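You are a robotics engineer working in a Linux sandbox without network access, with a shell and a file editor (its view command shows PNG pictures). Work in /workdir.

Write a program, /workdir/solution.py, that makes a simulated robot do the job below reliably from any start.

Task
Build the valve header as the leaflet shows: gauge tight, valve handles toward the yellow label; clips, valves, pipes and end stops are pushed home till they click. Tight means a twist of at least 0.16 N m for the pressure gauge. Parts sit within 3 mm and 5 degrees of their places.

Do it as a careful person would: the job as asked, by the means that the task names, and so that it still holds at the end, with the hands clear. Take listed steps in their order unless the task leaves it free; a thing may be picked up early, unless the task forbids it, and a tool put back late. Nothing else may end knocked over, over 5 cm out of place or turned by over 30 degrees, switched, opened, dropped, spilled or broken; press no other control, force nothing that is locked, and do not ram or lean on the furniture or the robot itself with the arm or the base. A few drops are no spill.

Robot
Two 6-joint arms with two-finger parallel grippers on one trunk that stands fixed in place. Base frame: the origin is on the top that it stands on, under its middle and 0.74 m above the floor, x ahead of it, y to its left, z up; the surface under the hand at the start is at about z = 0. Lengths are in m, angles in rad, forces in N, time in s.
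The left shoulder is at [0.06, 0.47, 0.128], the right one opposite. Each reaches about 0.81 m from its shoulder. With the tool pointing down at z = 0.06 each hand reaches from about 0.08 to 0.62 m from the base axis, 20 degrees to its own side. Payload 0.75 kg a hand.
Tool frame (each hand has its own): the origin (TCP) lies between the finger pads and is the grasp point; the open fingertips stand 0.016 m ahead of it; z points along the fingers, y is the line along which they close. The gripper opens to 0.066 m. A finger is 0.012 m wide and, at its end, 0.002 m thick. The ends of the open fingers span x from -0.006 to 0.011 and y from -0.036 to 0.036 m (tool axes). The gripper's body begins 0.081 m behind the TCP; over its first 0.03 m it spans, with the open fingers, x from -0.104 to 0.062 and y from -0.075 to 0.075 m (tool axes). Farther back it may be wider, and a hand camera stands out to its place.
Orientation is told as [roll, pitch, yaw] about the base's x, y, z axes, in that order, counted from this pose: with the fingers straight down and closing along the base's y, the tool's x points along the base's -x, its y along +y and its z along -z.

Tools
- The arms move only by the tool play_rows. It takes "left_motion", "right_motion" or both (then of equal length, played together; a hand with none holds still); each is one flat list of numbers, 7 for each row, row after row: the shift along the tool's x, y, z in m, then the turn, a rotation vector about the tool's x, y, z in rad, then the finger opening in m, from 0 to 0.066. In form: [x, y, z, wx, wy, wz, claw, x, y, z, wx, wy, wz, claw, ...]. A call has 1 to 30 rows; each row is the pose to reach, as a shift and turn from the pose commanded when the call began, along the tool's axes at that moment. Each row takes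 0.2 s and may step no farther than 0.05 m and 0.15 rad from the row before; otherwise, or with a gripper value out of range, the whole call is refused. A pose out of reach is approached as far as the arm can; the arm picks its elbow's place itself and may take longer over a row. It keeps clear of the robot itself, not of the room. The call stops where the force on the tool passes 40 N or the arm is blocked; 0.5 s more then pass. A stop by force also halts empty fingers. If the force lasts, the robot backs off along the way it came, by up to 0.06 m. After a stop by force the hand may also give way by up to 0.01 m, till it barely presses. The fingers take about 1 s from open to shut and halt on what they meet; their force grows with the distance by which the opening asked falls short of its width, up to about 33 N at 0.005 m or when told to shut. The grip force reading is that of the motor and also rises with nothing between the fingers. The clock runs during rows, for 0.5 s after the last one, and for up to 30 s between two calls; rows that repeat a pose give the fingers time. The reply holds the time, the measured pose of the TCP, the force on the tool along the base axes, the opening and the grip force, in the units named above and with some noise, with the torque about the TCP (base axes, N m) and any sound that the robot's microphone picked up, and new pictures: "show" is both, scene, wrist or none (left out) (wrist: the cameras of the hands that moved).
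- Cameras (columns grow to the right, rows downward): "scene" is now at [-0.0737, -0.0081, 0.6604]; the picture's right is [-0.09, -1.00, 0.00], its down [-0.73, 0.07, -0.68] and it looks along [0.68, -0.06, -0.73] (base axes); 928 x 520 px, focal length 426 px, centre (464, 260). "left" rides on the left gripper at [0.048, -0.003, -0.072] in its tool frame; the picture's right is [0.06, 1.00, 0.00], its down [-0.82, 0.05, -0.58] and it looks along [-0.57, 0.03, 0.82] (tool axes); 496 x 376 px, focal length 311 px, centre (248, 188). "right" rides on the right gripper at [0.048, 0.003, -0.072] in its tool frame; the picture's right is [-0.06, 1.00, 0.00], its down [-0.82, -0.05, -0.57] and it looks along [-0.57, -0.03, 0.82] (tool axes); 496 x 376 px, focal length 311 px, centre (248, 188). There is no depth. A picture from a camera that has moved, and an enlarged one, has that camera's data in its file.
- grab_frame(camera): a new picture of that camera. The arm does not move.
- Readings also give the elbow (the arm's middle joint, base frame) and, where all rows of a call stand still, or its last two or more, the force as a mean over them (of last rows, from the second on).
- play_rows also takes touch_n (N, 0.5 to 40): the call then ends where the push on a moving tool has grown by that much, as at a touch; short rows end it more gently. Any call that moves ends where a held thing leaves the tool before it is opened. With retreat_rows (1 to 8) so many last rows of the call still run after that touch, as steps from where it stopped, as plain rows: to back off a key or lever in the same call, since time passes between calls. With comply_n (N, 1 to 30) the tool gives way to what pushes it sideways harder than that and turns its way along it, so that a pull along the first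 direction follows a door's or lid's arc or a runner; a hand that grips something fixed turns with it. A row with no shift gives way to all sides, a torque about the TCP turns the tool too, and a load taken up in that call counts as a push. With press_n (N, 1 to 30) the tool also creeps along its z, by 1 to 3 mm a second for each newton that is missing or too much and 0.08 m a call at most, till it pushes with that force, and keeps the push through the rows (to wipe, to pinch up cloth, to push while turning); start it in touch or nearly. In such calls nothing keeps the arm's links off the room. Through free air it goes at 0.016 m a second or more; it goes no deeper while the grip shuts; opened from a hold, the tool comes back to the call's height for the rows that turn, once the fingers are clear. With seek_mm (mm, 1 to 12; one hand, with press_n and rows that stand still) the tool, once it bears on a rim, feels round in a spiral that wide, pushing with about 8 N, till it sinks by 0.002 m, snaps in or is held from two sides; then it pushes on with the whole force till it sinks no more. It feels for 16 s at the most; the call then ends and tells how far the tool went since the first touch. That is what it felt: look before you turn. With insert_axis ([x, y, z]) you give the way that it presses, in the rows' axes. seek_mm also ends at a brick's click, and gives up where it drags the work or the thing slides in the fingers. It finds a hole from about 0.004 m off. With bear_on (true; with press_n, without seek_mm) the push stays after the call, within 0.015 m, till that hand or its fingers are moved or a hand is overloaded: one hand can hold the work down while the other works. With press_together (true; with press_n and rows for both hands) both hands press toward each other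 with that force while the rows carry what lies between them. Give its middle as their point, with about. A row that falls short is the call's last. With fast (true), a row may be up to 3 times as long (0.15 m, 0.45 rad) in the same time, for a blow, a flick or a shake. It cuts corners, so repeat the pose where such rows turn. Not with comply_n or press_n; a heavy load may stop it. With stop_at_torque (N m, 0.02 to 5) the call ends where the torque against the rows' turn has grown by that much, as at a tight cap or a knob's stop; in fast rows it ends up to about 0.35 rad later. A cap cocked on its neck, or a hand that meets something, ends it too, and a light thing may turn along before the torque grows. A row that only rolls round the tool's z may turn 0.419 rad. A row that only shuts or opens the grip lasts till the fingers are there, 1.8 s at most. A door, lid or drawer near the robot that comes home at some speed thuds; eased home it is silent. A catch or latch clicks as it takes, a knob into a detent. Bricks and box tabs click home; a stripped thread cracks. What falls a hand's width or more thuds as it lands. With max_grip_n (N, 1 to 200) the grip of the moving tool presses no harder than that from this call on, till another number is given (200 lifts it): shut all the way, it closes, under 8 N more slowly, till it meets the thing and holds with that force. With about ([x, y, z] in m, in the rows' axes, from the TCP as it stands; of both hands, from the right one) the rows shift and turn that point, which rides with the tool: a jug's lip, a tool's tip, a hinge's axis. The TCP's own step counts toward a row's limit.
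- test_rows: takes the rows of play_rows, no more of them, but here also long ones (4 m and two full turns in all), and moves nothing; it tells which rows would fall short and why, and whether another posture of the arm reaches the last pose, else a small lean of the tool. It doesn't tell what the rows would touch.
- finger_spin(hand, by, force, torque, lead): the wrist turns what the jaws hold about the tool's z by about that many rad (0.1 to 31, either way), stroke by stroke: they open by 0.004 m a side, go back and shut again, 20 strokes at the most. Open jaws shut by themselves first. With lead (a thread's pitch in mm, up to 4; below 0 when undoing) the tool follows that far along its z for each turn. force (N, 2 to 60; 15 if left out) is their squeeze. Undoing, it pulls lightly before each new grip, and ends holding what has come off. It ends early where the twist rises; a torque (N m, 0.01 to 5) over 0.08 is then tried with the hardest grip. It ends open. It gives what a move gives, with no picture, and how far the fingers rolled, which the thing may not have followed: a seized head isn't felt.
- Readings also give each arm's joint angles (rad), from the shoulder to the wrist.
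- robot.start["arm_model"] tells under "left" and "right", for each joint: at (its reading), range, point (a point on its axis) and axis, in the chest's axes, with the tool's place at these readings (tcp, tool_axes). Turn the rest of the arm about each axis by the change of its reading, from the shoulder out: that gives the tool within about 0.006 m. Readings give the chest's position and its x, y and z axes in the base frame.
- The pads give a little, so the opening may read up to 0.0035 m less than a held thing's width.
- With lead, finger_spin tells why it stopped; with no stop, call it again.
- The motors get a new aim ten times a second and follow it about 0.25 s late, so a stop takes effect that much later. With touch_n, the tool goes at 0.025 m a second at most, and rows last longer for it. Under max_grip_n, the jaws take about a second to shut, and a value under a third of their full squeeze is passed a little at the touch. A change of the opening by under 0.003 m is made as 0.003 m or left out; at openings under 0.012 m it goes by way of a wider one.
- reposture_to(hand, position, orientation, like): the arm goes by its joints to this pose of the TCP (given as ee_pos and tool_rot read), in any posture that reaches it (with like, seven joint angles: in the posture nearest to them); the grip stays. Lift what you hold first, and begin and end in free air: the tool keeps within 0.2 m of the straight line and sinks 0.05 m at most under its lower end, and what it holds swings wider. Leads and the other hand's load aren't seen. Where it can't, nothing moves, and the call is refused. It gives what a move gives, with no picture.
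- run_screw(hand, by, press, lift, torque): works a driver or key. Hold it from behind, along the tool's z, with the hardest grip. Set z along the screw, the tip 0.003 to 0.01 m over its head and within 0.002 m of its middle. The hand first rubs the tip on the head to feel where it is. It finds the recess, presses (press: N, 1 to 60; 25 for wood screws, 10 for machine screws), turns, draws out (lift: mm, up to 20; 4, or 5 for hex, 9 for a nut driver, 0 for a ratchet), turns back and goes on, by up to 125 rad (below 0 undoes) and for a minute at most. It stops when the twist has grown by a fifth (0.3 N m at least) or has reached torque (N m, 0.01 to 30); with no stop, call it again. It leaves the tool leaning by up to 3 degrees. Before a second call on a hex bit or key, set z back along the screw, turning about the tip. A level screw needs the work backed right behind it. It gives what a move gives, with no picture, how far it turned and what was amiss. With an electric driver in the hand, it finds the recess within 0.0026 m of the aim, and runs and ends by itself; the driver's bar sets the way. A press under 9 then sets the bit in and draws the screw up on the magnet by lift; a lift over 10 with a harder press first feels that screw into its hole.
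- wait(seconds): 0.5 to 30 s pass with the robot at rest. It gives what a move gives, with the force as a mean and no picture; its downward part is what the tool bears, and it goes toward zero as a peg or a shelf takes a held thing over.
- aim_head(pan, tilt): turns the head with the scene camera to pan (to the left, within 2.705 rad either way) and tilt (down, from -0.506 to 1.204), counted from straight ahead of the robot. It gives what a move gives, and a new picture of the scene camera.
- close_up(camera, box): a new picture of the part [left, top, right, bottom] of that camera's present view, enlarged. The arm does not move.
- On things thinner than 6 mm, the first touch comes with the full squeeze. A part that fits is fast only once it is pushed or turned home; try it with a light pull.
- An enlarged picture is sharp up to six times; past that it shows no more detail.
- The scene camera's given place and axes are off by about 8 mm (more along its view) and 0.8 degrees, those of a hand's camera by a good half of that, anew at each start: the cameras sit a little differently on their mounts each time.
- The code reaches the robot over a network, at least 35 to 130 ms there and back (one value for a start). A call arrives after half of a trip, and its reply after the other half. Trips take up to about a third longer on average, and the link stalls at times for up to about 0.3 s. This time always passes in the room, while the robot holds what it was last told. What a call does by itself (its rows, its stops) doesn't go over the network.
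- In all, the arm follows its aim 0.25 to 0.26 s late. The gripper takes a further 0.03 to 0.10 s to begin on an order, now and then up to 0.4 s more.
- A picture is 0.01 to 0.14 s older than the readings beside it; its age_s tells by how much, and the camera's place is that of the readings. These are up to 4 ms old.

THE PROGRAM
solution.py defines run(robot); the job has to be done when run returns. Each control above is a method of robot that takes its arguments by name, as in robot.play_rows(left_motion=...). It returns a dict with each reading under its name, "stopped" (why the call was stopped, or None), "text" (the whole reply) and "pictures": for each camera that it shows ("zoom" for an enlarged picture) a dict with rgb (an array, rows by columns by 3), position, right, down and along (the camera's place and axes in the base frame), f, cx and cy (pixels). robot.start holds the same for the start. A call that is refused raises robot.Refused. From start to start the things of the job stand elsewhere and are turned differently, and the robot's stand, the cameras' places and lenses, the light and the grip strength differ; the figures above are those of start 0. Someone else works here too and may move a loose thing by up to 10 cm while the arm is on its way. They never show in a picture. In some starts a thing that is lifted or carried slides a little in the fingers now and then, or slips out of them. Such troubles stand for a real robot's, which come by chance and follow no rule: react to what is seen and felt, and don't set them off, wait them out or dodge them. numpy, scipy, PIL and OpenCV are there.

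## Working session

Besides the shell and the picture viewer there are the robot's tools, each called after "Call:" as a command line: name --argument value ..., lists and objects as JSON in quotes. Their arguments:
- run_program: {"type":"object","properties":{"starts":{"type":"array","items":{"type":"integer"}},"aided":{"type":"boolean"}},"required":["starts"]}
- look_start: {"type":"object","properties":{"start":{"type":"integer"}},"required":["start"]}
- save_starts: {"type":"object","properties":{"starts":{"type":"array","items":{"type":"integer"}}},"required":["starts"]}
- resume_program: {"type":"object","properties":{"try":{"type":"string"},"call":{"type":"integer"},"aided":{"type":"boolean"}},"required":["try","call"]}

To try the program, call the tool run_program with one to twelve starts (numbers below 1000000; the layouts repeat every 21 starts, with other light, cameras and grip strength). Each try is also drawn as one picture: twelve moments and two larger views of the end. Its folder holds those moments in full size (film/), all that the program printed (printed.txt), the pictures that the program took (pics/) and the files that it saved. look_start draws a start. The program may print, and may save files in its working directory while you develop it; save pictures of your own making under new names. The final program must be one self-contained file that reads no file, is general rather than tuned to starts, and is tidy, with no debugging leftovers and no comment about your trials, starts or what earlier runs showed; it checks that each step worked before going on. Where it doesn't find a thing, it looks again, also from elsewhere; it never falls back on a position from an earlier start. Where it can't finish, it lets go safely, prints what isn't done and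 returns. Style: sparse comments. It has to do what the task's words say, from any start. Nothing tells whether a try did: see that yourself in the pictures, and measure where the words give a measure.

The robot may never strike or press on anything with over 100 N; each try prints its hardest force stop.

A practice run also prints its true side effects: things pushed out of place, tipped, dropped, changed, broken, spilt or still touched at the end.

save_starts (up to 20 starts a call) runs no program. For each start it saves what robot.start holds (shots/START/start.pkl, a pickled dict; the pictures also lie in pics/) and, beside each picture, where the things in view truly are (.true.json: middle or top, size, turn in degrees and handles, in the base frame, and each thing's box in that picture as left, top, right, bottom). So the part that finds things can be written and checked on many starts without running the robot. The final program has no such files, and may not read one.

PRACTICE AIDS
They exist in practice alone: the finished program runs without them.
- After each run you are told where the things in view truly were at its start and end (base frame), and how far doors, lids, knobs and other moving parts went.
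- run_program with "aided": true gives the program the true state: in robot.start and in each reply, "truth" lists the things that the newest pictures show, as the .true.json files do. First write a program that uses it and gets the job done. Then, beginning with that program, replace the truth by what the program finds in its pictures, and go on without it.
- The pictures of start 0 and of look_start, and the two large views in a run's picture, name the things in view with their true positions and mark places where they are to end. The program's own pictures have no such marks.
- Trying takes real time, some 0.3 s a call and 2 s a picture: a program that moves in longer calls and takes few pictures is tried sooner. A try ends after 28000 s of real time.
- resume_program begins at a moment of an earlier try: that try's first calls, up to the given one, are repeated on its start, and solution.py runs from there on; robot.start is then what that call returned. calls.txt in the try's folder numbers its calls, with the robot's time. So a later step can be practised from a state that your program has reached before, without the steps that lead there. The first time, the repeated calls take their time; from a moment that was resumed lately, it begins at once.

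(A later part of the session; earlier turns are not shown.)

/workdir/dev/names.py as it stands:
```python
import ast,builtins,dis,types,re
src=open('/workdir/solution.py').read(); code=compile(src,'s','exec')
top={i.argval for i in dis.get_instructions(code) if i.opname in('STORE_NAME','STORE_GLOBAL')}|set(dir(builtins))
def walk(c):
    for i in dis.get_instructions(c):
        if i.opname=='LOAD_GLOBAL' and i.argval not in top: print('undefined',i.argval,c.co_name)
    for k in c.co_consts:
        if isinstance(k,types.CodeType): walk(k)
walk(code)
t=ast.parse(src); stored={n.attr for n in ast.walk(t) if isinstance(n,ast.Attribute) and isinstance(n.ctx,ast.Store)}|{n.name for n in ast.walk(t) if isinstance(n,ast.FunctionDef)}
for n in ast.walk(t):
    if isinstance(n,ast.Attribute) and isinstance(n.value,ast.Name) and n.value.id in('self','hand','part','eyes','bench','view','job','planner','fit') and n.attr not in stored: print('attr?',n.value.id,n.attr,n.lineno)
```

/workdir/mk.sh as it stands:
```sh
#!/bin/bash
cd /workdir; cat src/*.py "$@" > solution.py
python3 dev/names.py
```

```bash
cd /workdir && cat dev/fb.py && ls runs | tail -20 && ls runs/047* | head -30; cat dev/F; cat dev/full.py; cat dev/tail.py
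```

```text
exec(open('/workdir/dev/rep.py').read())
ims=[]
for run in sys.argv[1:]:
    e=episodes(run)[0]; job,a,k=restore(e); job.eyes.robot=Mosaic(e); t0=time.time(); sc={}
    def insp(part,T,f=job.eyes.inspect):
        LAST.clear(); r=f(part,T); sc.setdefault(part.name,[]).append(round(float(max(LAST+[0])),2)); return r
    LAST=[]; pol=Search.polish
    def p2(s,*a,**k): r=pol(s,*a,**k); LAST.append(r[0]); return r
    Search.polish=p2; job.eyes.inspect=insp
    job.eyes.find_bench(); Search.polish=pol
    th=alltruth(int(run.split('start')[1])); off=job.bench.mount[:3,3]*[1,1,0]-np.array([t for t in th if 'mount' in t['name']][0]['centre'])*[1e3,1e3,0]
    line=f'{run} {time.time()-t0:.0f}s'
    for p in job.bench.parts:
        if p.kind=='pipe' and p.T is not None: continue
        t=tr_of(th,p); line+=f' | {p.name[0]}{p.kind[:2]} {sc.get(p.name)}'
        if p.T is None: line+=' LOST'
        elif t:
            d=norm((p.centre()-off-np.array(t['centre'])*1e3)[:2])
            if d>8 or p.kind=='clip': line+=f' d{d:.0f}'
            if p.kind=='clip': line+=f" t{t['tilt']}/{np.degrees(np.arccos(p.T[2,2])):.0f}"
    print(line,flush=True)
    ims.append(draw(job.eyes.wide,[job.bench.shape()],k=2)[330:830,300:1500])
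mont(ims,'/tmp/m%s.png'%sys.argv[1][-2:],2,.7)
046_start64
046_start67
046_start68
046_start73
046_start75
046_start77
046_start78
046_start79
047_start63
047_start65
047_start66
047_start83
047_start88
047_start96
047_start98
047_start99
052_start1057
052_start1059
052_start1060
052_start1061
runs/047_start63:
calls.txt
episodes.pkl
film
film.png
log.txt
o0000_bench.jpg
o0023_loc0.jpg
o0030_loc0.jpg
o0034_loc0.jpg
o0035_spot.jpg
o0037_loc0.jpg
o0038_spot.jpg
o0054_loc0.jpg
o0055_spot.jpg
o0057_loc0.jpg
o0058_spot.jpg
o0062_grip0.jpg
o0064_grip0.jpg
o0065_loc0.jpg
o0068_heldA0.jpg
o0068_heldB0.jpg
o0075_seat0.jpg
o0081_loc0.jpg
o0082_spot.jpg
o0084_loc0.jpg
o0085_spot.jpg
o0089_grip0.jpg
o0091_grip0.jpg
o0092_loc0.jpg
#!/bin/bash
for d in /workdir/runs/$1*/; do echo "== $(basename $d) $(grep END $d/log.txt)"; grep -E 'PRINT|DONE|   !|NOTE seated .* (False|None) |NOTE feel .* False|Error' $d/log.txt | grep -v "heard: snap\|went since" | cut -c1-${W:-130} | tail -${2:-14}; echo -n "taps: "; grep 'NOTE feel' $d/log.txt | awk '{n=$4; if(NF>6) n=substr($4,1,1) substr($5,1,1); printf "%s%s%s ", substr(n,1,2), $NF, ($(NF-1)=="False")?"!":""}'; echo; done
def finish(job):
    for name in ORDER:
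        part=job.bench[name]
        if not part.home:
            job.persist(job.install,name,20)
            if 'valve' in name: job.persist(job.square,name,6)
            save(job,name)
    for name in ORDER[-3:]: job.persist(job.upright,name,4)
def main(robot):
    job=Job(robot); job.prepare(); save(job,'prep'); finish(job)


# ======== DEV
import sys, pickle, time, os, traceback, json
np.set_printoptions(precision=1,suppress=True,linewidth=200)
LOGF=open('log.txt','w'); T00=time.time()
def log(*a): print(f'[{PX.n}]',*a,file=LOGF,flush=True)
class Proxy:
    n=0; truth=None; clock=0
    def bind(s,r,n0): s.r=r; s.start=r.start; s.Refused=r.Refused; s.n=n0; s.n0=n0; s.wait_t=0
    def __getattr__(s,k):
        if k.startswith('__') or k=='r': raise AttributeError(k)
        def call(**kw):
            t=time.time(); rep=getattr(s.r,k)(**kw); s.n+=1; s.wait_t+=time.time()-t
            s.clock=rep.get('clock',s.clock)
            if rep.get('truth'): s.truth=rep['truth']
            for cam,pic in (rep.get('pictures') or {}).items():
                name=f'p{s.n:04d}_{cam}.png'; cv2.imwrite(name,np.ascontiguousarray(pic['rgb'][...,::-1]),[cv2.IMWRITE_PNG_COMPRESSION,1]); pic['file']=name; PICS.append({a:b for a,b in pic.items() if a!='rgb'})
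            odd=[l for l in rep['text'].splitlines() if l.strip() and not l.startswith(('left_','right_','clock','chest','head pan','left joints','right joints','truth','stopped','stops so far')) and 'pics/' not in l and k not in ('close_up','grab_frame')]
            if odd or rep['stopped']: log('   !',k,(rep['stopped'] or '')[:110],odd)
            return rep
        return call
    def __reduce__(s): return (getpx,())
def getpx(): return PX
PX=Proxy(); PICS=[]
def draw(view,items,others=None):
    im=np.ascontiguousarray((view.rgb[...,::-1]*255).astype(np.uint8))
    for i,sh in enumerate(items):
        e=Edges(view,sh,others,2000)
        for u,b in zip(e.uv,e.border): cv2.circle(im,tuple((u*8).astype(int)),6,[(0,255,0),(255,0,255)][i%2] if b else (0,160,255),-1,cv2.LINE_AA,3)
    return im
def tru(part):
    th=PX.truth or []
    th=th['things'] if isinstance(th,dict) else th
    c=[t for t in th if part.kind in t['name'] and (part.colour or '') in t['name'] and 'mount' not in t['name'] and 'board' not in t['name']]
    c=sorted(c,key=lambda t:-t['centre'][2] if not(part.home) else norm(np.array(t['centre'])*1e3-part.centre()))[:1]
    return ' '.join(f"true{np.array(t['centre'])*1e3} {t['yaw']} {t['tilt']}" for t in c)
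def wrap(cls,name,after=None,before=None):
    f=getattr(cls,name)
    def g(*a,**k):
        b=before(*a,**k) if before else None
        r=f(*a,**k)
        if after: after(r,b,*a,**k)
        return r
    setattr(cls,name,g)
def D(A,B): v,w=gap(A,B); return f'{v}{w/DEG}'
LAST=[]
wrap(Fit,'__init__',lambda r,b,s,*a,**k:(LAST.append(s),LAST.__delitem__(slice(0,-16))))
def snap(tag,fit):
    for i,v in enumerate(fit.views): cv2.imwrite(f'o{PX.n:04d}_{tag}{i}.jpg',draw(v,[fit.shape.at(fit.T)],fit.others))
wrap(Eyes,'locate',lambda r,b,s,h,*a,**k:(log('  locate',h.name,'%.2f n%d'%(LAST[-1].score,LAST[-1].count),D(b,h.pose())),snap('loc',LAST[-1])),lambda s,h,*a,**k:h.pose())
wrap(Eyes,'calibrate',lambda r,b,s,h,*a:log('lens',h.name,D(lens(h.side),h.lens),h.error[:6]/DEG,h.error[6:9]))
def _spot(r,b,s,view,part,hidden,T=None,*a):
    if T is not None:
        log('  spot',part.name,r is not None and D(T,r))
        if r is not None: cv2.imwrite(f'o{PX.n:04d}_spot.jpg',draw(view,[part.shape.at(r)],hidden))
wrap(Eyes,'spot',_spot)
wrap(Eyes,'check_grip',lambda r,b,s,h,*a:(log('  grip %.2f w%.1f'%(r,h.width),D(inv(b),inv(h.grip)),tru(h.held)),snap('grip',LAST[-1])),lambda s,h,*a:h.grip)
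wrap(Eyes,'held_pose',lambda r,b,s,h,spot,*a:(log('  held %.2f'%r[1],'off',r[0][:3,3]-spot,'tilt',r[0][:2,2]/DEG,'yaw %.1f'%(np.arctan2(r[0][1,0],r[0][0,0])/DEG),'dgrip',D(inv(b),inv(h.grip)),tru(h.held)),snap('heldA',LAST[-2-11*(h.held.kind=='valve')]),snap('heldB',LAST[-1])),lambda s,h,*a:h.grip)
wrap(Job,'choose',lambda r,b,s,p:log('plan',r.part.name,r.hand.name,'w',r.width,'firm',r.firm,'cost %.1f'%r.cost,'z',(r.part.T@r.grip)[:3,2]*10,'at',r.part.centre(),r.way is not None and r.way[-1],'%.0fs'%(time.time()-b)),lambda s,p:time.time())
wrap(Eyes,'facing',lambda r,b,s,h,v:(log('NOTE facing',v.name,'%.1f'%(gap(s.bench['header'].T,v.T)[1][2]/DEG),'%.2f %.2f'%(LAST[-12].score,max(f.score for f in LAST[-11:])),tru(v)),snap('face',max(LAST[-11:],key=lambda f:f.score))))
wrap(Planner,'put',lambda r,b,s,h,f:log(' put',r[2],r[0][:3,3],'z',(r[0]@r[1]@h.grip)[:3,2]*10,'%.0fs'%(time.time()-b)),lambda *a:time.time())
wrap(Hand,'slide',lambda r,b,s,T,*a,**k:log('    slide',D(T,s.pose()),'F',s.force,'load %.1f'%s.load))
wrap(Hand,'jaws',lambda r,b,s,o,**k:log('    jaws',o,'-> %.1f'%s.width,s.reply[s.name+'_finger_force']))
SERVO=open('servo.pkl','wb')
wrap(Hand,'follow',lambda r,b,s,path,*a,**k:(pickle.dump(dict(side=s.side,q0=b[0],c0=b[1],path=np.array(path),cmd=inverse(s.side,s.aim)[0],q=s.q,load=s.load,trim=b[2],force=s.force,held=s.held and s.held.name),SERVO),SERVO.flush()),lambda s,*a,**k:(s.q,inverse(s.side,s.aim)[0],s.trim.copy()))
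wrap(Hand,'bear',lambda r,b,s,f:log('    bear',f,D(b,s.pose()),'F',s.force,s.heard),lambda s,f:s.pose())
wrap(Hand,'tap',lambda r,b,s,T,*a:log('    tap',(T-TOOL_[0])[:2,3],'->',((s.pose()-TOOL_[0])@inv(s.grip))[:3,3],'F',s.force))
TOOL_=[0]
wrap(Hand,'wriggle',lambda r,b,s,T,*a:log('    wrig ->',((s.pose()-TOOL_[0])@inv(s.grip))[:3,3],'F',s.force))
wrap(Job,'sway',lambda r,b,s,c,p:log('NOTE sway',c,r,'%.2f'%LAST[-3+list(COLOURS).index(c)].score,tru(s.bench[c+(' pipe' if s.bench[c+' pipe'].home else ' valve')])))
wrap(Job,'feel',lambda r,b,s,h,tool:log('NOTE feel',h.held.name,bool(r),len(NT)),lambda s,h,tool:(TOOL_.__setitem__(0,tool),NT.clear()))
NT=[]; wrap(Hand,'tap',lambda *a:NT.append(1))
wrap(Hand,'twist',lambda r,b,s,*a:log('    twist %.2f q5 %.2f -> %.2f z %.1f'%(r,b,s.q[5],s.pose()[2,3])),lambda s,*a:s.q[5])
wrap(Eyes,'ends',lambda r,b,s,v,p,*a:p.kind=='valve' and log('  ends',p.name,'%.2f %.2f lead %.2f'%(LAST[-2].score,LAST[-1].score,p.lead),r[:3,2]*10))
wrap(Eyes,'seated',lambda r,b,s,p:(log('NOTE seated',p.name,r,'%.2f %.2f'%(LAST[-2].score,LAST[-1].score),D(b,LAST[-1].T),p.T is not None and tru(p)),snap('seat',LAST[-1])),lambda s,p:p.T)
wrap(Eyes,'inspect',lambda r,b,s,p,poses,h=None:log('  inspect',p.name,len(poses),h and h.name,p.T is not None and (p.centre(),p.T[:3,2]*10)))
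def _bench(r,b,s):
    log('mount',s.bench.mount[:3,3],'clutter',[c.c[0] for c in s.bench.clutter])
    for p in s.bench.parts: log(' ',p.name,p.T is not None and (p.centre(),p.T[:3,2]*10))
    cv2.imwrite('o0000_bench.jpg',draw(s.wide,[s.bench.shape()]))
wrap(Eyes,'find_bench',_bench)
def save(job,tag,extra=None):
    for v in [job.eyes.wide]+[h.wide for h in job.hands]: v.fields={}; v.stuff=v.rgb=v.smooth=v.raw=v.lines=None
    for h in job.hands: h.reply={}
    pickle.dump((PX.n,todict(job),extra),open(f'state{PX.n}.pkl','wb')); log('SAVED',tag,PX.n,tru(job.bench[tag]) if tag in ORDER else '','t=%.0f real=%.0f robot=%.0f'%(PX.clock,time.time()-T00,PX.wait_t))
CL={c.__name__:c for c in (Job,Eyes,Hand,Bench,Part,Shape,View,Grips)}
def todict(o,memo=None):
    memo={} if memo is None else memo
    if id(o) in memo: return memo[id(o)]
    if o is PX: return '<robot>'
    if type(o).__name__ in CL:
        d=memo[id(o)]={'__cls':type(o).__name__}
        d.update({k:todict(v,memo) for k,v in vars(o).items() if k not in ('grips','marks')}); return d
    if isinstance(o,list): l=memo[id(o)]=[]; l+=[todict(v,memo) for v in o]; return l
    return o
def fromdict(o,memo):
    if id(o) in memo: return memo[id(o)]
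    if isinstance(o,str) and o=='<robot>': return PX
    if isinstance(o,dict) and '__cls' in o:
        x=memo[id(o)]=object.__new__(CL[o['__cls']]); x.marks=None
        vars(x).update({k:fromdict(v,memo) for k,v in o.items() if k!='__cls'}); return x
    if isinstance(o,list): l=memo[id(o)]=[]; l+=[fromdict(v,memo) for v in o]; return l
    return o
def load(robot,path):
    robot=getattr(robot,'r',robot)
    n,d,extra=pickle.load(open(path,'rb')); PX.bind(robot,n); job=fromdict(d,{})
    for p,new in zip(job.bench.parts,make_parts()):
        vars(p).update({k:v for k,v in vars(new).items() if k not in vars(p) or k in('shape','skin','rests','twins','middle','radius')})
    job.hands[0].other,job.hands[1].other=job.hands[::-1]
    for o,new in zip([job]+job.hands,[{'failed':[]}]+[dict(astray=False,strength=558.,span=h.width,firm=True) for h in job.hands]): vars(o).update({k:v for k,v in new.items() if k not in vars(o)})
    JOB.append(job)
    return job,extra
EPI=open('episodes.pkl','wb'); JOB=[]; DEPTH_=[0]
wrap(View,'__init__',lambda r,b,s,pic,gain=1.:setattr(s,'src',({a:b for a,b in pic.items() if a!='rgb'},gain)))
def light(job):
    b=job.bench; cam=lambda v:v and dict(T=v.T,f=v.f,centre=v.centre,size=v.size)
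    return dict(board=b.board,mount=b.mount,clutter=[c.arrays for c in b.clutter],parts=[{k:v for k,v in vars(p).items() if k in('T','home','lead','hints','missed','last','set_in','used','failed')} for p in b.parts],
      hands=[dict({k:v for k,v in vars(h).items() if k not in('robot','other','reply','wide','held')},held=h.held and h.held.name,wide=cam(getattr(h,'wide',None))) for h in job.hands],
      eyes=dict({k:v for k,v in vars(job.eyes).items() if k not in ('robot','bench','hands','wide')},wide=cam(getattr(job.eyes,'wide',None))))
def enc(a):
    if isinstance(a,View): return ('View',a.src,a.T)
    if isinstance(a,Part): return ('Part',a.name)
    if isinstance(a,Hand): return ('Hand',a.name)
    if isinstance(a,Shape): return ('Shape',a.arrays)
    if isinstance(a,dict): return ('Pic',{k:v for k,v in a.items() if k!='rgb'})
    if isinstance(a,(list,tuple)): return ('List',[enc(x) for x in a])
    return ('',a)
def record(name):
    f=getattr(Eyes,name)
    def g(s,*a,**k):
        if DEPTH_[0]: return f(s,*a,**k)
        head=pickle.dumps((light(JOB[0]),[enc(x) for x in a],{n:enc(x) for n,x in k.items()})); i=len(PICS); DEPTH_[0]=1
        try: return f(s,*a,**k)
        finally: DEPTH_[0]=0; pickle.dump(dict(name=name,n=PX.n,head=head,pics=PICS[i:],truth=PX.truth),EPI); EPI.flush()
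    setattr(Eyes,name,g)
for name in ('find_bench','calibrate','locate','spot','ends','check_grip','held_pose','inspect','survey','seated','leans','facing'): record(name)
wrap(Job,'__init__',lambda r,b,s,*a:JOB.append(s))
class Done(BaseException): pass
def print(*a,**k):
    if k: return __import__('builtins').print(*a,**k)
    log('PRINT',*a); FAULTS.append(a)
    if sys.exc_info()[0] not in (None,Trouble): log('Traceback BUG',traceback.format_exc())
    if len(FAULTS)>MAXF: raise Done
FAULTS=[]; MAXF=12
def run(robot):
    PX.bind(robot,0)
    try: main(PX)
    except Done: log('DONE')
    except Exception: s=traceback.format_exc(); log(s); print(s[-200:],flush=True)
    log('END t=%.0f real=%.0f robot=%.0f'%(PX.clock,time.time()-T00,PX.wait_t))
def finish(job):
    for name in ORDER:
        part=job.bench[name]
        if not part.home:
            job.persist(job.install,name,20); save(job,name)
    for name in ORDER[-3:]: job.persist(job.upright,name,4)
```

```bash
cd /workdir && ./mk.sh dev/tail.py dev/full.py && nproc && (for r in 047_start63 047_start66 047_start83 047_start88 047_start96 047_start98 047_start99 046_start64; do OMP_NUM_THREADS=1 python3 dev/fb.py $r > /tmp/fb_$r.txt 2>&1 & done; wait; cat /tmp/fb_*.txt | cut -c1-400)
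```

```text
2
046_start64 88s | hhe [0.84] | bva [0.64] | wva [0.78] | rva [0.8] | gga [0.81] d14 | fcl [0.88] d6 t0/1 | scl [0.81] d10 t0/1 | bst [1.04] d10 | wst [0.77] d10 | rst [0.95] d8
047_start63 84s | hhe [0.86] | bva [0.0, 0.0] LOST | wva [0.82] | rva [0.82] | gga [0.87] | fcl [0.92] d1 t0/0 | scl [0.73] d2 t0/0 | bst [0.92] | wst [0.78] | rst [0.97]
047_start66 87s | hhe [0.82] | bva [0.72] | wva [0.79] | rva [0.81] | gga [0.81] | fcl [0.65] d0 t0/1 | scl [0.63] d1 t0/0 | bst [0.78] | wst [0.77] | rst [0.95]
047_start83 93s | hhe [0.84] | bva [0.69] | wva [0.79] | rva [0.81] | gga [0.68] | fcl [0.71] d1 t0/1 | scl [0.69] d1 t0/1 | bst [1.06] | wst [0.83] | rst [1.01]
047_start88 92s | hhe [0.74] | bva [0.75] | wva [0.63] d12 | rva [0.82] d11 | gga [0.66] | fcl [0.74] d8 t18/20 | scl [0.57] d1 t0/1 | bst [0.87] d9 | wst [0.58] | rst [0.78] d9
047_start96 87s | hhe [0.83] d10 | bva [0.82] | wva [0.74] | rva [0.83] d9 | gga [0.8] | fcl [0.68] d5 t0/0 | scl [0.63] d7 t0/0 | bst [0.9] | wst [0.63] | rst [0.89] d8
047_start98 92s | hhe [0.83] | bva [0.76] | wva [0.72] | rva [0.84] | gga [0.8] | fcl [0.78] d18 t19/1 | scl [0.71] d5 t0/0 | bst [0.96] | wst [0.62] | rst [0.87]
047_start99 80s | hhe [0.86] | bva [0.86] | wva [0.71] | rva [0.81] | gga [0.81] | fcl [0.76] d1 t0/0 | scl [0.77] d1 t0/0 | bst [1.02] | wst [0.69] | rst [0.95]
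```

Call:
run_program --starts '[65,88,1061,1060,69,70,71,72]' --aided true

```text
start 65: the program ran to its end; ended at 1185 s after 662 calls; force stops 0; side effects: none; picture: runs/053_start65/film.png
truly, at the start (base frame, m): brass header middle [0.575, 0.041, 0.039], turned 90.0 degrees; saddle clip middle [0.496, -0.232, 0.024], turned 131.0 degrees; saddle clip middle [0.64, 0.295, 0.016], turned 89.0 degrees; pressure gauge middle [0.354, 0.359, 0.025], turned 148.0 degrees; red push-fit valve middle [0.527, -0.185, 0.045], turned 90.0 degrees; white push-fit valve middle [0.472, -0.169, 0.024], turned 178.0 degrees; blue push-fit valve middle [0.386, -0.212, 0.024], turned -52.0 degrees; red pipe length middle [0.52, 0.285, 0.057], turned 90.0 degrees; white pipe length middle [0.445, 0.285, 0.057], turned 90.0 degrees; blue pipe length middle [0.37, 0.285, 0.057], turned 90.0 degrees; red end stop middle [0.672, -0.035, 0.011], turned -67.0 degrees; white end stop middle [0.479, 0.416, 0.011], turned -64.0 degrees; blue end stop middle [0.391, -0.297, 0.025], turned 128.0 degrees; leaflet middle [0.186, 0.146, 0.133], turned 88.0 degrees; header mount middle [0.425, 0.05, 0.042], turned 90.0 degrees; valve header board middle [0.485, 0.05, 0.016], turned 90.0 degrees
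truly, at the end (base frame, m): brass header middle [0.424, 0.043, 0.066], turned 90.0 degrees; saddle clip middle [0.424, -0.074, 0.068], turned 90.0 degrees; saddle clip middle [0.424, 0.176, 0.068], turned 90.0 degrees; pressure gauge middle [0.424, 0.138, 0.107], turned 76.0 degrees; red push-fit valve middle [0.431, -0.026, 0.105], turned 90.0 degrees; white push-fit valve middle [0.431, 0.029, 0.105], turned 90.0 degrees; blue push-fit valve middle [0.431, 0.084, 0.105], turned 91.0 degrees; red pipe length middle [0.424, -0.026, 0.16], turned 120.0 degrees; white pipe length middle [0.424, 0.029, 0.16], turned 150.0 degrees; blue pipe length middle [0.424, 0.083, 0.16], turned -166.0 degrees; red end stop middle [0.424, -0.026, 0.198], turned -87.0 degrees; white end stop middle [0.424, 0.029, 0.198], turned -31.0 degrees; blue end stop middle [0.424, 0.083, 0.198], turned -145.0 degrees; scrap tray middle [0.3, 0.495, 0.013], turned 90.0 degrees

start 88: the program ran to its end; ended at 1525 s after 833 calls; force stops 0; side effects: none; picture: runs/053_start88/film.png
truly, at the start (base frame, m): brass header middle [0.575, 0.041, 0.039], turned 90.0 degrees; saddle clip middle [0.639, -0.181, 0.016], turned -70.0 degrees; saddle clip middle [0.563, 0.321, 0.024], turned -178.0 degrees; pressure gauge middle [0.519, 0.201, 0.025], turned -136.0 degrees; red push-fit valve middle [0.632, -0.005, 0.024], turned -43.0 degrees; white push-fit valve middle [0.499, -0.244, 0.024], turned -42.0 degrees; blue push-fit valve middle [0.328, 0.11, 0.023], turned -179.0 degrees; red pipe length middle [0.52, 0.285, 0.057], turned 90.0 degrees; white pipe length middle [0.445, 0.285, 0.057], turned 90.0 degrees; blue pipe length middle [0.37, 0.285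, 0.057], turned 90.0 degrees; red end stop middle [0.642, -0.252, 0.025], turned -25.0 degrees; white end stop middle [0.41, 0.282, 0.025], turned 90.0 degrees; blue end stop middle [0.497, -0.322, 0.012], turned 179.0 degrees; leaflet middle [0.167, 0.143, 0.133], turned 93.0 degrees; header mount middle [0.425, 0.05, 0.042], turned 90.0 degrees; valve header board middle [0.485, 0.05, 0.016], turned 90.0 degrees
truly, at the end (base frame, m): brass header middle [0.426, 0.042, 0.066], turned 90.0 degrees; saddle clip middle [0.426, -0.075, 0.068], turned 90.0 degrees; saddle clip middle [0.426, 0.175, 0.068], turned 90.0 degrees; pressure gauge middle [0.425, 0.137, 0.107], turned 90.0 degrees; red push-fit valve middle [0.433, -0.027, 0.105], turned 90.0 degrees; white push-fit valve middle [0.433, 0.028, 0.105], turned 90.0 degrees; blue push-fit valve middle [0.432, 0.082, 0.105], turned 90.0 degrees; red pipe length middle [0.426, -0.027, 0.16], turned 120.0 degrees; white pipe length middle [0.426, 0.028, 0.16], turned 149.0 degrees; blue pipe length middle [0.425, 0.082, 0.16], turned -166.0 degrees; red end stop middle [0.426, -0.027, 0.198], turned -10.0 degrees; white end stop middle [0.426, 0.028, 0.198], turned 45.0 degrees; blue end stop middle [0.425, 0.082, 0.198], turned 1.0 degrees; scrap tray middle [0.3, 0.495, 0.013], turned 90.0 degrees

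start 1061: the program ran to its end; ended at 16 s after 18 calls; force stops 0; side effects: none; picture: runs/053_start1061/film.png
truly, at the start (base frame, m): brass header middle [0.575, 0.041, 0.039], turned 90.0 degrees; saddle clip middle [0.628, -0.052, 0.024], turned -66.0 degrees; saddle clip middle [0.621, 0.339, 0.024], turned -77.0 degrees; pressure gauge middle [0.538, 0.333, 0.025], turned 28.0 degrees; red push-fit valve middle [0.602, -0.174, 0.024], turned 118.0 degrees; white push-fit valve middle [0.48, -0.161, 0.024], turned 126.0 degrees; blue push-fit valve middle [0.328, -0.076, 0.024], turned -155.0 degrees; red pipe length middle [0.52, 0.285, 0.057], turned 90.0 degrees; white pipe length middle [0.445, 0.285, 0.057], turned 90.0 degrees; blue pipe length middle [0.37, 0.285, 0.057], turned 90.0 degrees; red end stop middle [0.611, -0.265, 0.025], turned 134.0 degrees; white end stop middle [0.512, 0.412, 0.011], turned -117.0 degrees; blue end stop middle [0.301, -0.275, 0.011], turned 138.0 degrees; leaflet middle [0.172, 0.04, 0.133], turned 90.0 degrees; header mount middle [0.425, 0.05, 0.042], turned 90.0 degrees; valve header board middle [0.485, 0.05, 0.016], turned 90.0 degrees
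truly, at the end (base frame, m): brass header middle [0.575, 0.041, 0.039], turned 90.0 degrees; saddle clip middle [0.628, -0.052, 0.024], turned -66.0 degrees; saddle clip middle [0.621, 0.339, 0.024], turned -77.0 degrees; pressure gauge middle [0.538, 0.333, 0.025], turned 28.0 degrees; red push-fit valve middle [0.602, -0.174, 0.024], turned 118.0 degrees; white push-fit valve middle [0.48, -0.161, 0.024], turned 126.0 degrees; blue push-fit valve middle [0.328, -0.076, 0.024], turned -155.0 degrees; red pipe length middle [0.52, 0.285, 0.057], turned 90.0 degrees; white pipe length middle [0.445, 0.285, 0.057], turned 90.0 degrees; blue pipe length middle [0.37, 0.285, 0.057], turned 90.0 degrees; red end stop middle [0.611, -0.265, 0.025], turned 134.0 degrees; white end stop middle [0.512, 0.412, 0.011], turned -117.0 degrees; blue end stop middle [0.301, -0.275, 0.011], turned 138.0 degrees; scrap tray middle [0.3, 0.495, 0.013], turned 90.0 degrees
^
  File "solution.py", line 2419, in g
    r=f(*a,**k)
  File "solution.py", line 1655, in find_bench
    raise Trouble('the mount is not to be seen')
<run_path>.Trouble: the mount is not to be seen

start 1060: the program ran to its end; ended at 1418 s after 760 calls; force stops 0; side effects: none; picture: runs/053_start1060/film.png
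truly, at the start (base frame, m): brass header middle [0.629, -0.014, 0.039], turned -99.0 degrees; saddle clip middle [0.452, -0.242, 0.024], turned -57.0 degrees; saddle clip middle [0.599, 0.246, 0.024], turned 175.0 degrees; pressure gauge middle [0.585, 0.19, 0.025], turned -117.0 degrees; red push-fit valve middle [0.387, -0.255, 0.024], turned -75.0 degrees; white push-fit valve middle [0.561, -0.248, 0.024], turned 127.0 degrees; blue push-fit valve middle [0.331, -0.124, 0.024], turned 80.0 degrees; red pipe length middle [0.52, 0.285, 0.057], turned 90.0 degrees; white pipe length middle [0.445, 0.285, 0.057], turned 90.0 degrees; blue pipe length middle [0.37, 0.285, 0.057], turned 90.0 degrees; red end stop middle [0.445, -0.313, 0.011], turned -26.0 degrees; white end stop middle [0.53, 0.378, 0.025], turned -107.0 degrees; blue end stop middle [0.253, -0.349, 0.012], turned -41.0 degrees; leaflet middle [0.173, 0.05, 0.133], turned 93.0 degrees; header mount middle [0.425, 0.05, 0.042], turned 90.0 degrees; scrap tray middle [0.3, 0.495, 0.013], turned 90.0 degrees
truly, at the end (base frame, m): brass header middle [0.425, 0.041, 0.066], turned 90.0 degrees; saddle clip middle [0.425, -0.075, 0.068], turned -90.0 degrees; saddle clip middle [0.424, 0.175, 0.068], turned 90.0 degrees; pressure gauge middle [0.424, 0.136, 0.107], turned 91.0 degrees; red push-fit valve middle [0.432, -0.028, 0.105], turned 90.0 degrees; white push-fit valve middle [0.432, 0.027, 0.105], turned 89.0 degrees; blue push-fit valve middle [0.431, 0.082, 0.105], turned 92.0 degrees; red pipe length middle [0.425, -0.028, 0.16], turned 119.0 degrees; white pipe length middle [0.425, 0.028, 0.16], turned 151.0 degrees; blue pipe length middle [0.424, 0.082, 0.16], turned -165.0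 degrees; red end stop middle [0.425, -0.028, 0.198], turned -68.0 degrees; white end stop middle [0.425, 0.028, 0.198], turned -165.0 degrees; blue end stop middle [0.424, 0.082, 0.198], turned -146.0 degrees; scrap tray middle [0.3, 0.495, 0.013], turned 90.0 degrees

start 69: the program ran to its end; ended at 1150 s after 657 calls; force stops 0; side effects: none; picture: runs/053_start69/film.png
truly, at the start (base frame, m): brass header middle [0.612, -0.021, 0.039], turned -71.0 degrees; saddle clip middle [0.48, -0.338, 0.024], turned -6.0 degrees; saddle clip middle [0.369, 0.25, 0.024], turned -40.0 degrees; pressure gauge middle [0.579, 0.245, 0.025], turned -124.0 degrees; red push-fit valve middle [0.64, -0.354, 0.024], turned 6.0 degrees; white push-fit valve middle [0.436, -0.314, 0.024], turned 103.0 degrees; blue push-fit valve middle [0.309, -0.241, 0.02], turned 142.0 degrees; red pipe length middle [0.52, 0.185, 0.057], turned 90.0 degrees; white pipe length middle [0.445, 0.185, 0.057], turned 90.0 degrees; blue pipe length middle [0.37, 0.185, 0.057], turned 90.0 degrees; red end stop middle [0.561, -0.38, 0.025], turned 157.0 degrees; white end stop middle [0.53, 0.337, 0.011], turned 172.0 degrees; blue end stop middle [0.357, -0.426, 0.011], turned 57.0 degrees; header mount middle [0.425, -0.05, 0.042], turned 90.0 degrees; leaflet middle [0.166, -0.066, 0.133], turned 91.0 degrees; valve header board middle [0.485, -0.05, 0.016], turned 90.0 degrees
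truly, at the end (base frame, m): brass header middle [0.424, -0.058, 0.066], turned 90.0 degrees; saddle clip middle [0.424, -0.174, 0.068], turned 90.0 degrees; saddle clip middle [0.424, 0.076, 0.068], turned -90.0 degrees; pressure gauge middle [0.424, 0.037, 0.107], turned 90.0 degrees; red push-fit valve middle [0.43, -0.127, 0.105], turned 90.0 degrees; white push-fit valve middle [0.431, -0.072, 0.105], turned 88.0 degrees; blue push-fit valve middle [0.431, -0.017, 0.105], turned 90.0 degrees; red pipe length middle [0.423, -0.127, 0.16], turned 121.0 degrees; white pipe length middle [0.424, -0.072, 0.16], turned 135.0 degrees; blue pipe length middle [0.425, -0.017, 0.16], turned 149.0 degrees; red end stop middle [0.423, -0.127, 0.198], turned -157.0 degrees; white end stop middle [0.424, -0.072, 0.198], turned 157.0 degrees; blue end stop middle [0.425, -0.018, 0.198], turned -33.0 degrees; scrap tray middle [0.3, 0.395, 0.013], turned 90.0 degrees

start 70: the program ran to its end; ended at 1205 s after 684 calls; force stops 0; side effects: none; picture: runs/053_start70/film.png
truly, at the start (base frame, m): brass header middle [0.575, 0.041, 0.039], turned 90.0 degrees; saddle clip middle [0.631, 0.023, 0.024], turned -148.0 degrees; saddle clip middle [0.542, 0.342, 0.024], turned -68.0 degrees; pressure gauge middle [0.6, 0.36, 0.049], turned 90.0 degrees; red push-fit valve middle [0.522, -0.081, 0.024], turned 134.0 degrees; white push-fit valve middle [0.462, -0.255, 0.024], turned -157.0 degrees; blue push-fit valve middle [0.329, -0.136, 0.024], turned -170.0 degrees; red pipe length middle [0.52, 0.285, 0.057], turned 90.0 degrees; white pipe length middle [0.445, 0.285, 0.057], turned 90.0 degrees; blue pipe length middle [0.37, 0.285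, 0.057], turned 90.0 degrees; red end stop middle [0.368, -0.379, 0.012], turned 167.0 degrees; white end stop middle [0.47, 0.389, 0.025], turned -104.0 degrees; blue end stop middle [0.344, -0.357, 0.011], turned -168.0 degrees; leaflet middle [0.19, 0.029, 0.133], turned 89.0 degrees; header mount middle [0.425, 0.05, 0.042], turned 90.0 degrees; valve header board middle [0.485, 0.05, 0.016], turned 90.0 degrees
truly, at the end (base frame, m): brass header middle [0.423, 0.042, 0.066], turned 90.0 degrees; saddle clip middle [0.424, 0.176, 0.068], turned 90.0 degrees; saddle clip middle [0.424, -0.074, 0.068], turned -90.0 degrees; pressure gauge middle [0.424, 0.137, 0.107], turned 90.0 degrees; red push-fit valve middle [0.43, -0.027, 0.105], turned 90.0 degrees; white push-fit valve middle [0.43, 0.028, 0.105], turned 90.0 degrees; blue push-fit valve middle [0.431, 0.083, 0.105], turned 91.0 degrees; red pipe length middle [0.423, -0.027, 0.16], turned 119.0 degrees; white pipe length middle [0.424, 0.028, 0.16], turned 151.0 degrees; blue pipe length middle [0.424, 0.082, 0.161], turned -165.0 degrees; red end stop middle [0.423, -0.027, 0.198], turned 141.0 degrees; white end stop middle [0.424, 0.028, 0.198], turned -89.0 degrees; blue end stop middle [0.424, 0.082, 0.198], turned -151.0 degrees; scrap tray middle [0.3, 0.495, 0.013], turned 90.0 degrees

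start 71: the program ran to its end; ended at 1220 s after 692 calls; force stops 0; side effects: none; picture: runs/053_start71/film.png
truly, at the start (base frame, m): brass header middle [0.575, 0.041, 0.039], turned 90.0 degrees; saddle clip middle [0.594, -0.251, 0.024], turned 176.0 degrees; saddle clip middle [0.567, 0.255, 0.024], turned -136.0 degrees; pressure gauge middle [0.629, 0.338, 0.025], turned -42.0 degrees; red push-fit valve middle [0.465, -0.234, 0.024], turned -92.0 degrees; white push-fit valve middle [0.625, -0.164, 0.024], turned -180.0 degrees; blue push-fit valve middle [0.332, -0.026, 0.024], turned 78.0 degrees; red pipe length middle [0.52, 0.285, 0.057], turned 90.0 degrees; white pipe length middle [0.445, 0.285, 0.057], turned 90.0 degrees; blue pipe length middle [0.37, 0.285, 0.057], turned 90.0 degrees; red end stop middle [0.521, -0.336, 0.011], turned -3.0 degrees; white end stop middle [0.391, 0.392, 0.025], turned -123.0 degrees; blue end stop middle [0.609, -0.312, 0.011], turned -119.0 degrees; leaflet middle [0.172, 0.031, 0.133], turned 90.0 degrees; header mount middle [0.425, 0.05, 0.042], turned 90.0 degrees; valve header board middle [0.485, 0.05, 0.016], turned 90.0 degrees
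truly, at the end (base frame, m): brass header middle [0.425, 0.04, 0.066], turned 89.0 degrees; saddle clip middle [0.424, -0.075, 0.068], turned -90.0 degrees; saddle clip middle [0.427, 0.174, 0.068], turned -91.0 degrees; pressure gauge middle [0.426, 0.135, 0.107], turned 89.0 degrees; red push-fit valve middle [0.431, -0.028, 0.105], turned 92.0 degrees; white push-fit valve middle [0.432, 0.027, 0.105], turned 90.0 degrees; blue push-fit valve middle [0.432, 0.081, 0.105], turned 90.0 degrees; red pipe length middle [0.424, -0.028, 0.16], turned 120.0 degrees; white pipe length middle [0.425, 0.028, 0.161], turned 150.0 degrees; blue pipe length middle [0.425, 0.08, 0.16], turned -165.0 degrees; red end stop middle [0.424, -0.028, 0.198], turned 72.0 degrees; white end stop middle [0.424, 0.028, 0.198], turned 164.0 degrees; blue end stop middle [0.425, 0.08, 0.198], turned -134.0 degrees; scrap tray middle [0.3, 0.495, 0.013], turned 90.0 degrees

start 72: the program ran to its end; ended at 1204 s after 699 calls; force stops 0; side effects: none; picture: runs/053_start72/film.png
truly, at the start (base frame, m): brass header middle [0.575, 0.041, 0.039], turned 90.0 degrees; saddle clip middle [0.629, -0.025, 0.024], turned 75.0 degrees; saddle clip middle [0.52, 0.179, 0.024], turned -150.0 degrees; pressure gauge middle [0.57, 0.3, 0.025], turned 107.0 degrees; red push-fit valve middle [0.621, -0.248, 0.024], turned -136.0 degrees; white push-fit valve middle [0.466, -0.235, 0.024], turned -63.0 degrees; blue push-fit valve middle [0.364, -0.211, 0.024], turned 75.0 degrees; red pipe length middle [0.52, 0.285, 0.057], turned 90.0 degrees; white pipe length middle [0.445, 0.285, 0.057], turned 90.0 degrees; blue pipe length middle [0.37, 0.285, 0.057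], turned 90.0 degrees; red end stop middle [0.677, -0.085, 0.011], turned 165.0 degrees; white end stop middle [0.497, 0.422, 0.011], turned -18.0 degrees; blue end stop middle [0.487, -0.314, 0.011], turned -172.0 degrees; header mount middle [0.425, 0.05, 0.042], turned 90.0 degrees; leaflet middle [0.175, 0.009, 0.133], turned 89.0 degrees; valve header board middle [0.485, 0.05, 0.016], turned 90.0 degrees
truly, at the end (base frame, m): brass header middle [0.424, 0.042, 0.066], turned 90.0 degrees; saddle clip middle [0.425, -0.074, 0.068], turned 90.0 degrees; saddle clip middle [0.425, 0.176, 0.068], turned -90.0 degrees; pressure gauge middle [0.424, 0.137, 0.107], turned 91.0 degrees; red push-fit valve middle [0.431, -0.027, 0.105], turned 88.0 degrees; white push-fit valve middle [0.431, 0.028, 0.105], turned 90.0 degrees; blue push-fit valve middle [0.431, 0.083, 0.105], turned 91.0 degrees; red pipe length middle [0.424, -0.027, 0.16], turned 75.0 degrees; white pipe length middle [0.425, 0.027, 0.16], turned 152.0 degrees; blue pipe length middle [0.423, 0.083, 0.16], turned -166.0 degrees; red end stop middle [0.424, -0.027, 0.198], turned 163.0 degrees; white end stop middle [0.425, 0.027, 0.198], turned 26.0 degrees; blue end stop middle [0.423, 0.083, 0.198], turned -173.0 degrees; scrap tray middle [0.3, 0.495, 0.013], turned 90.0 degrees
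```

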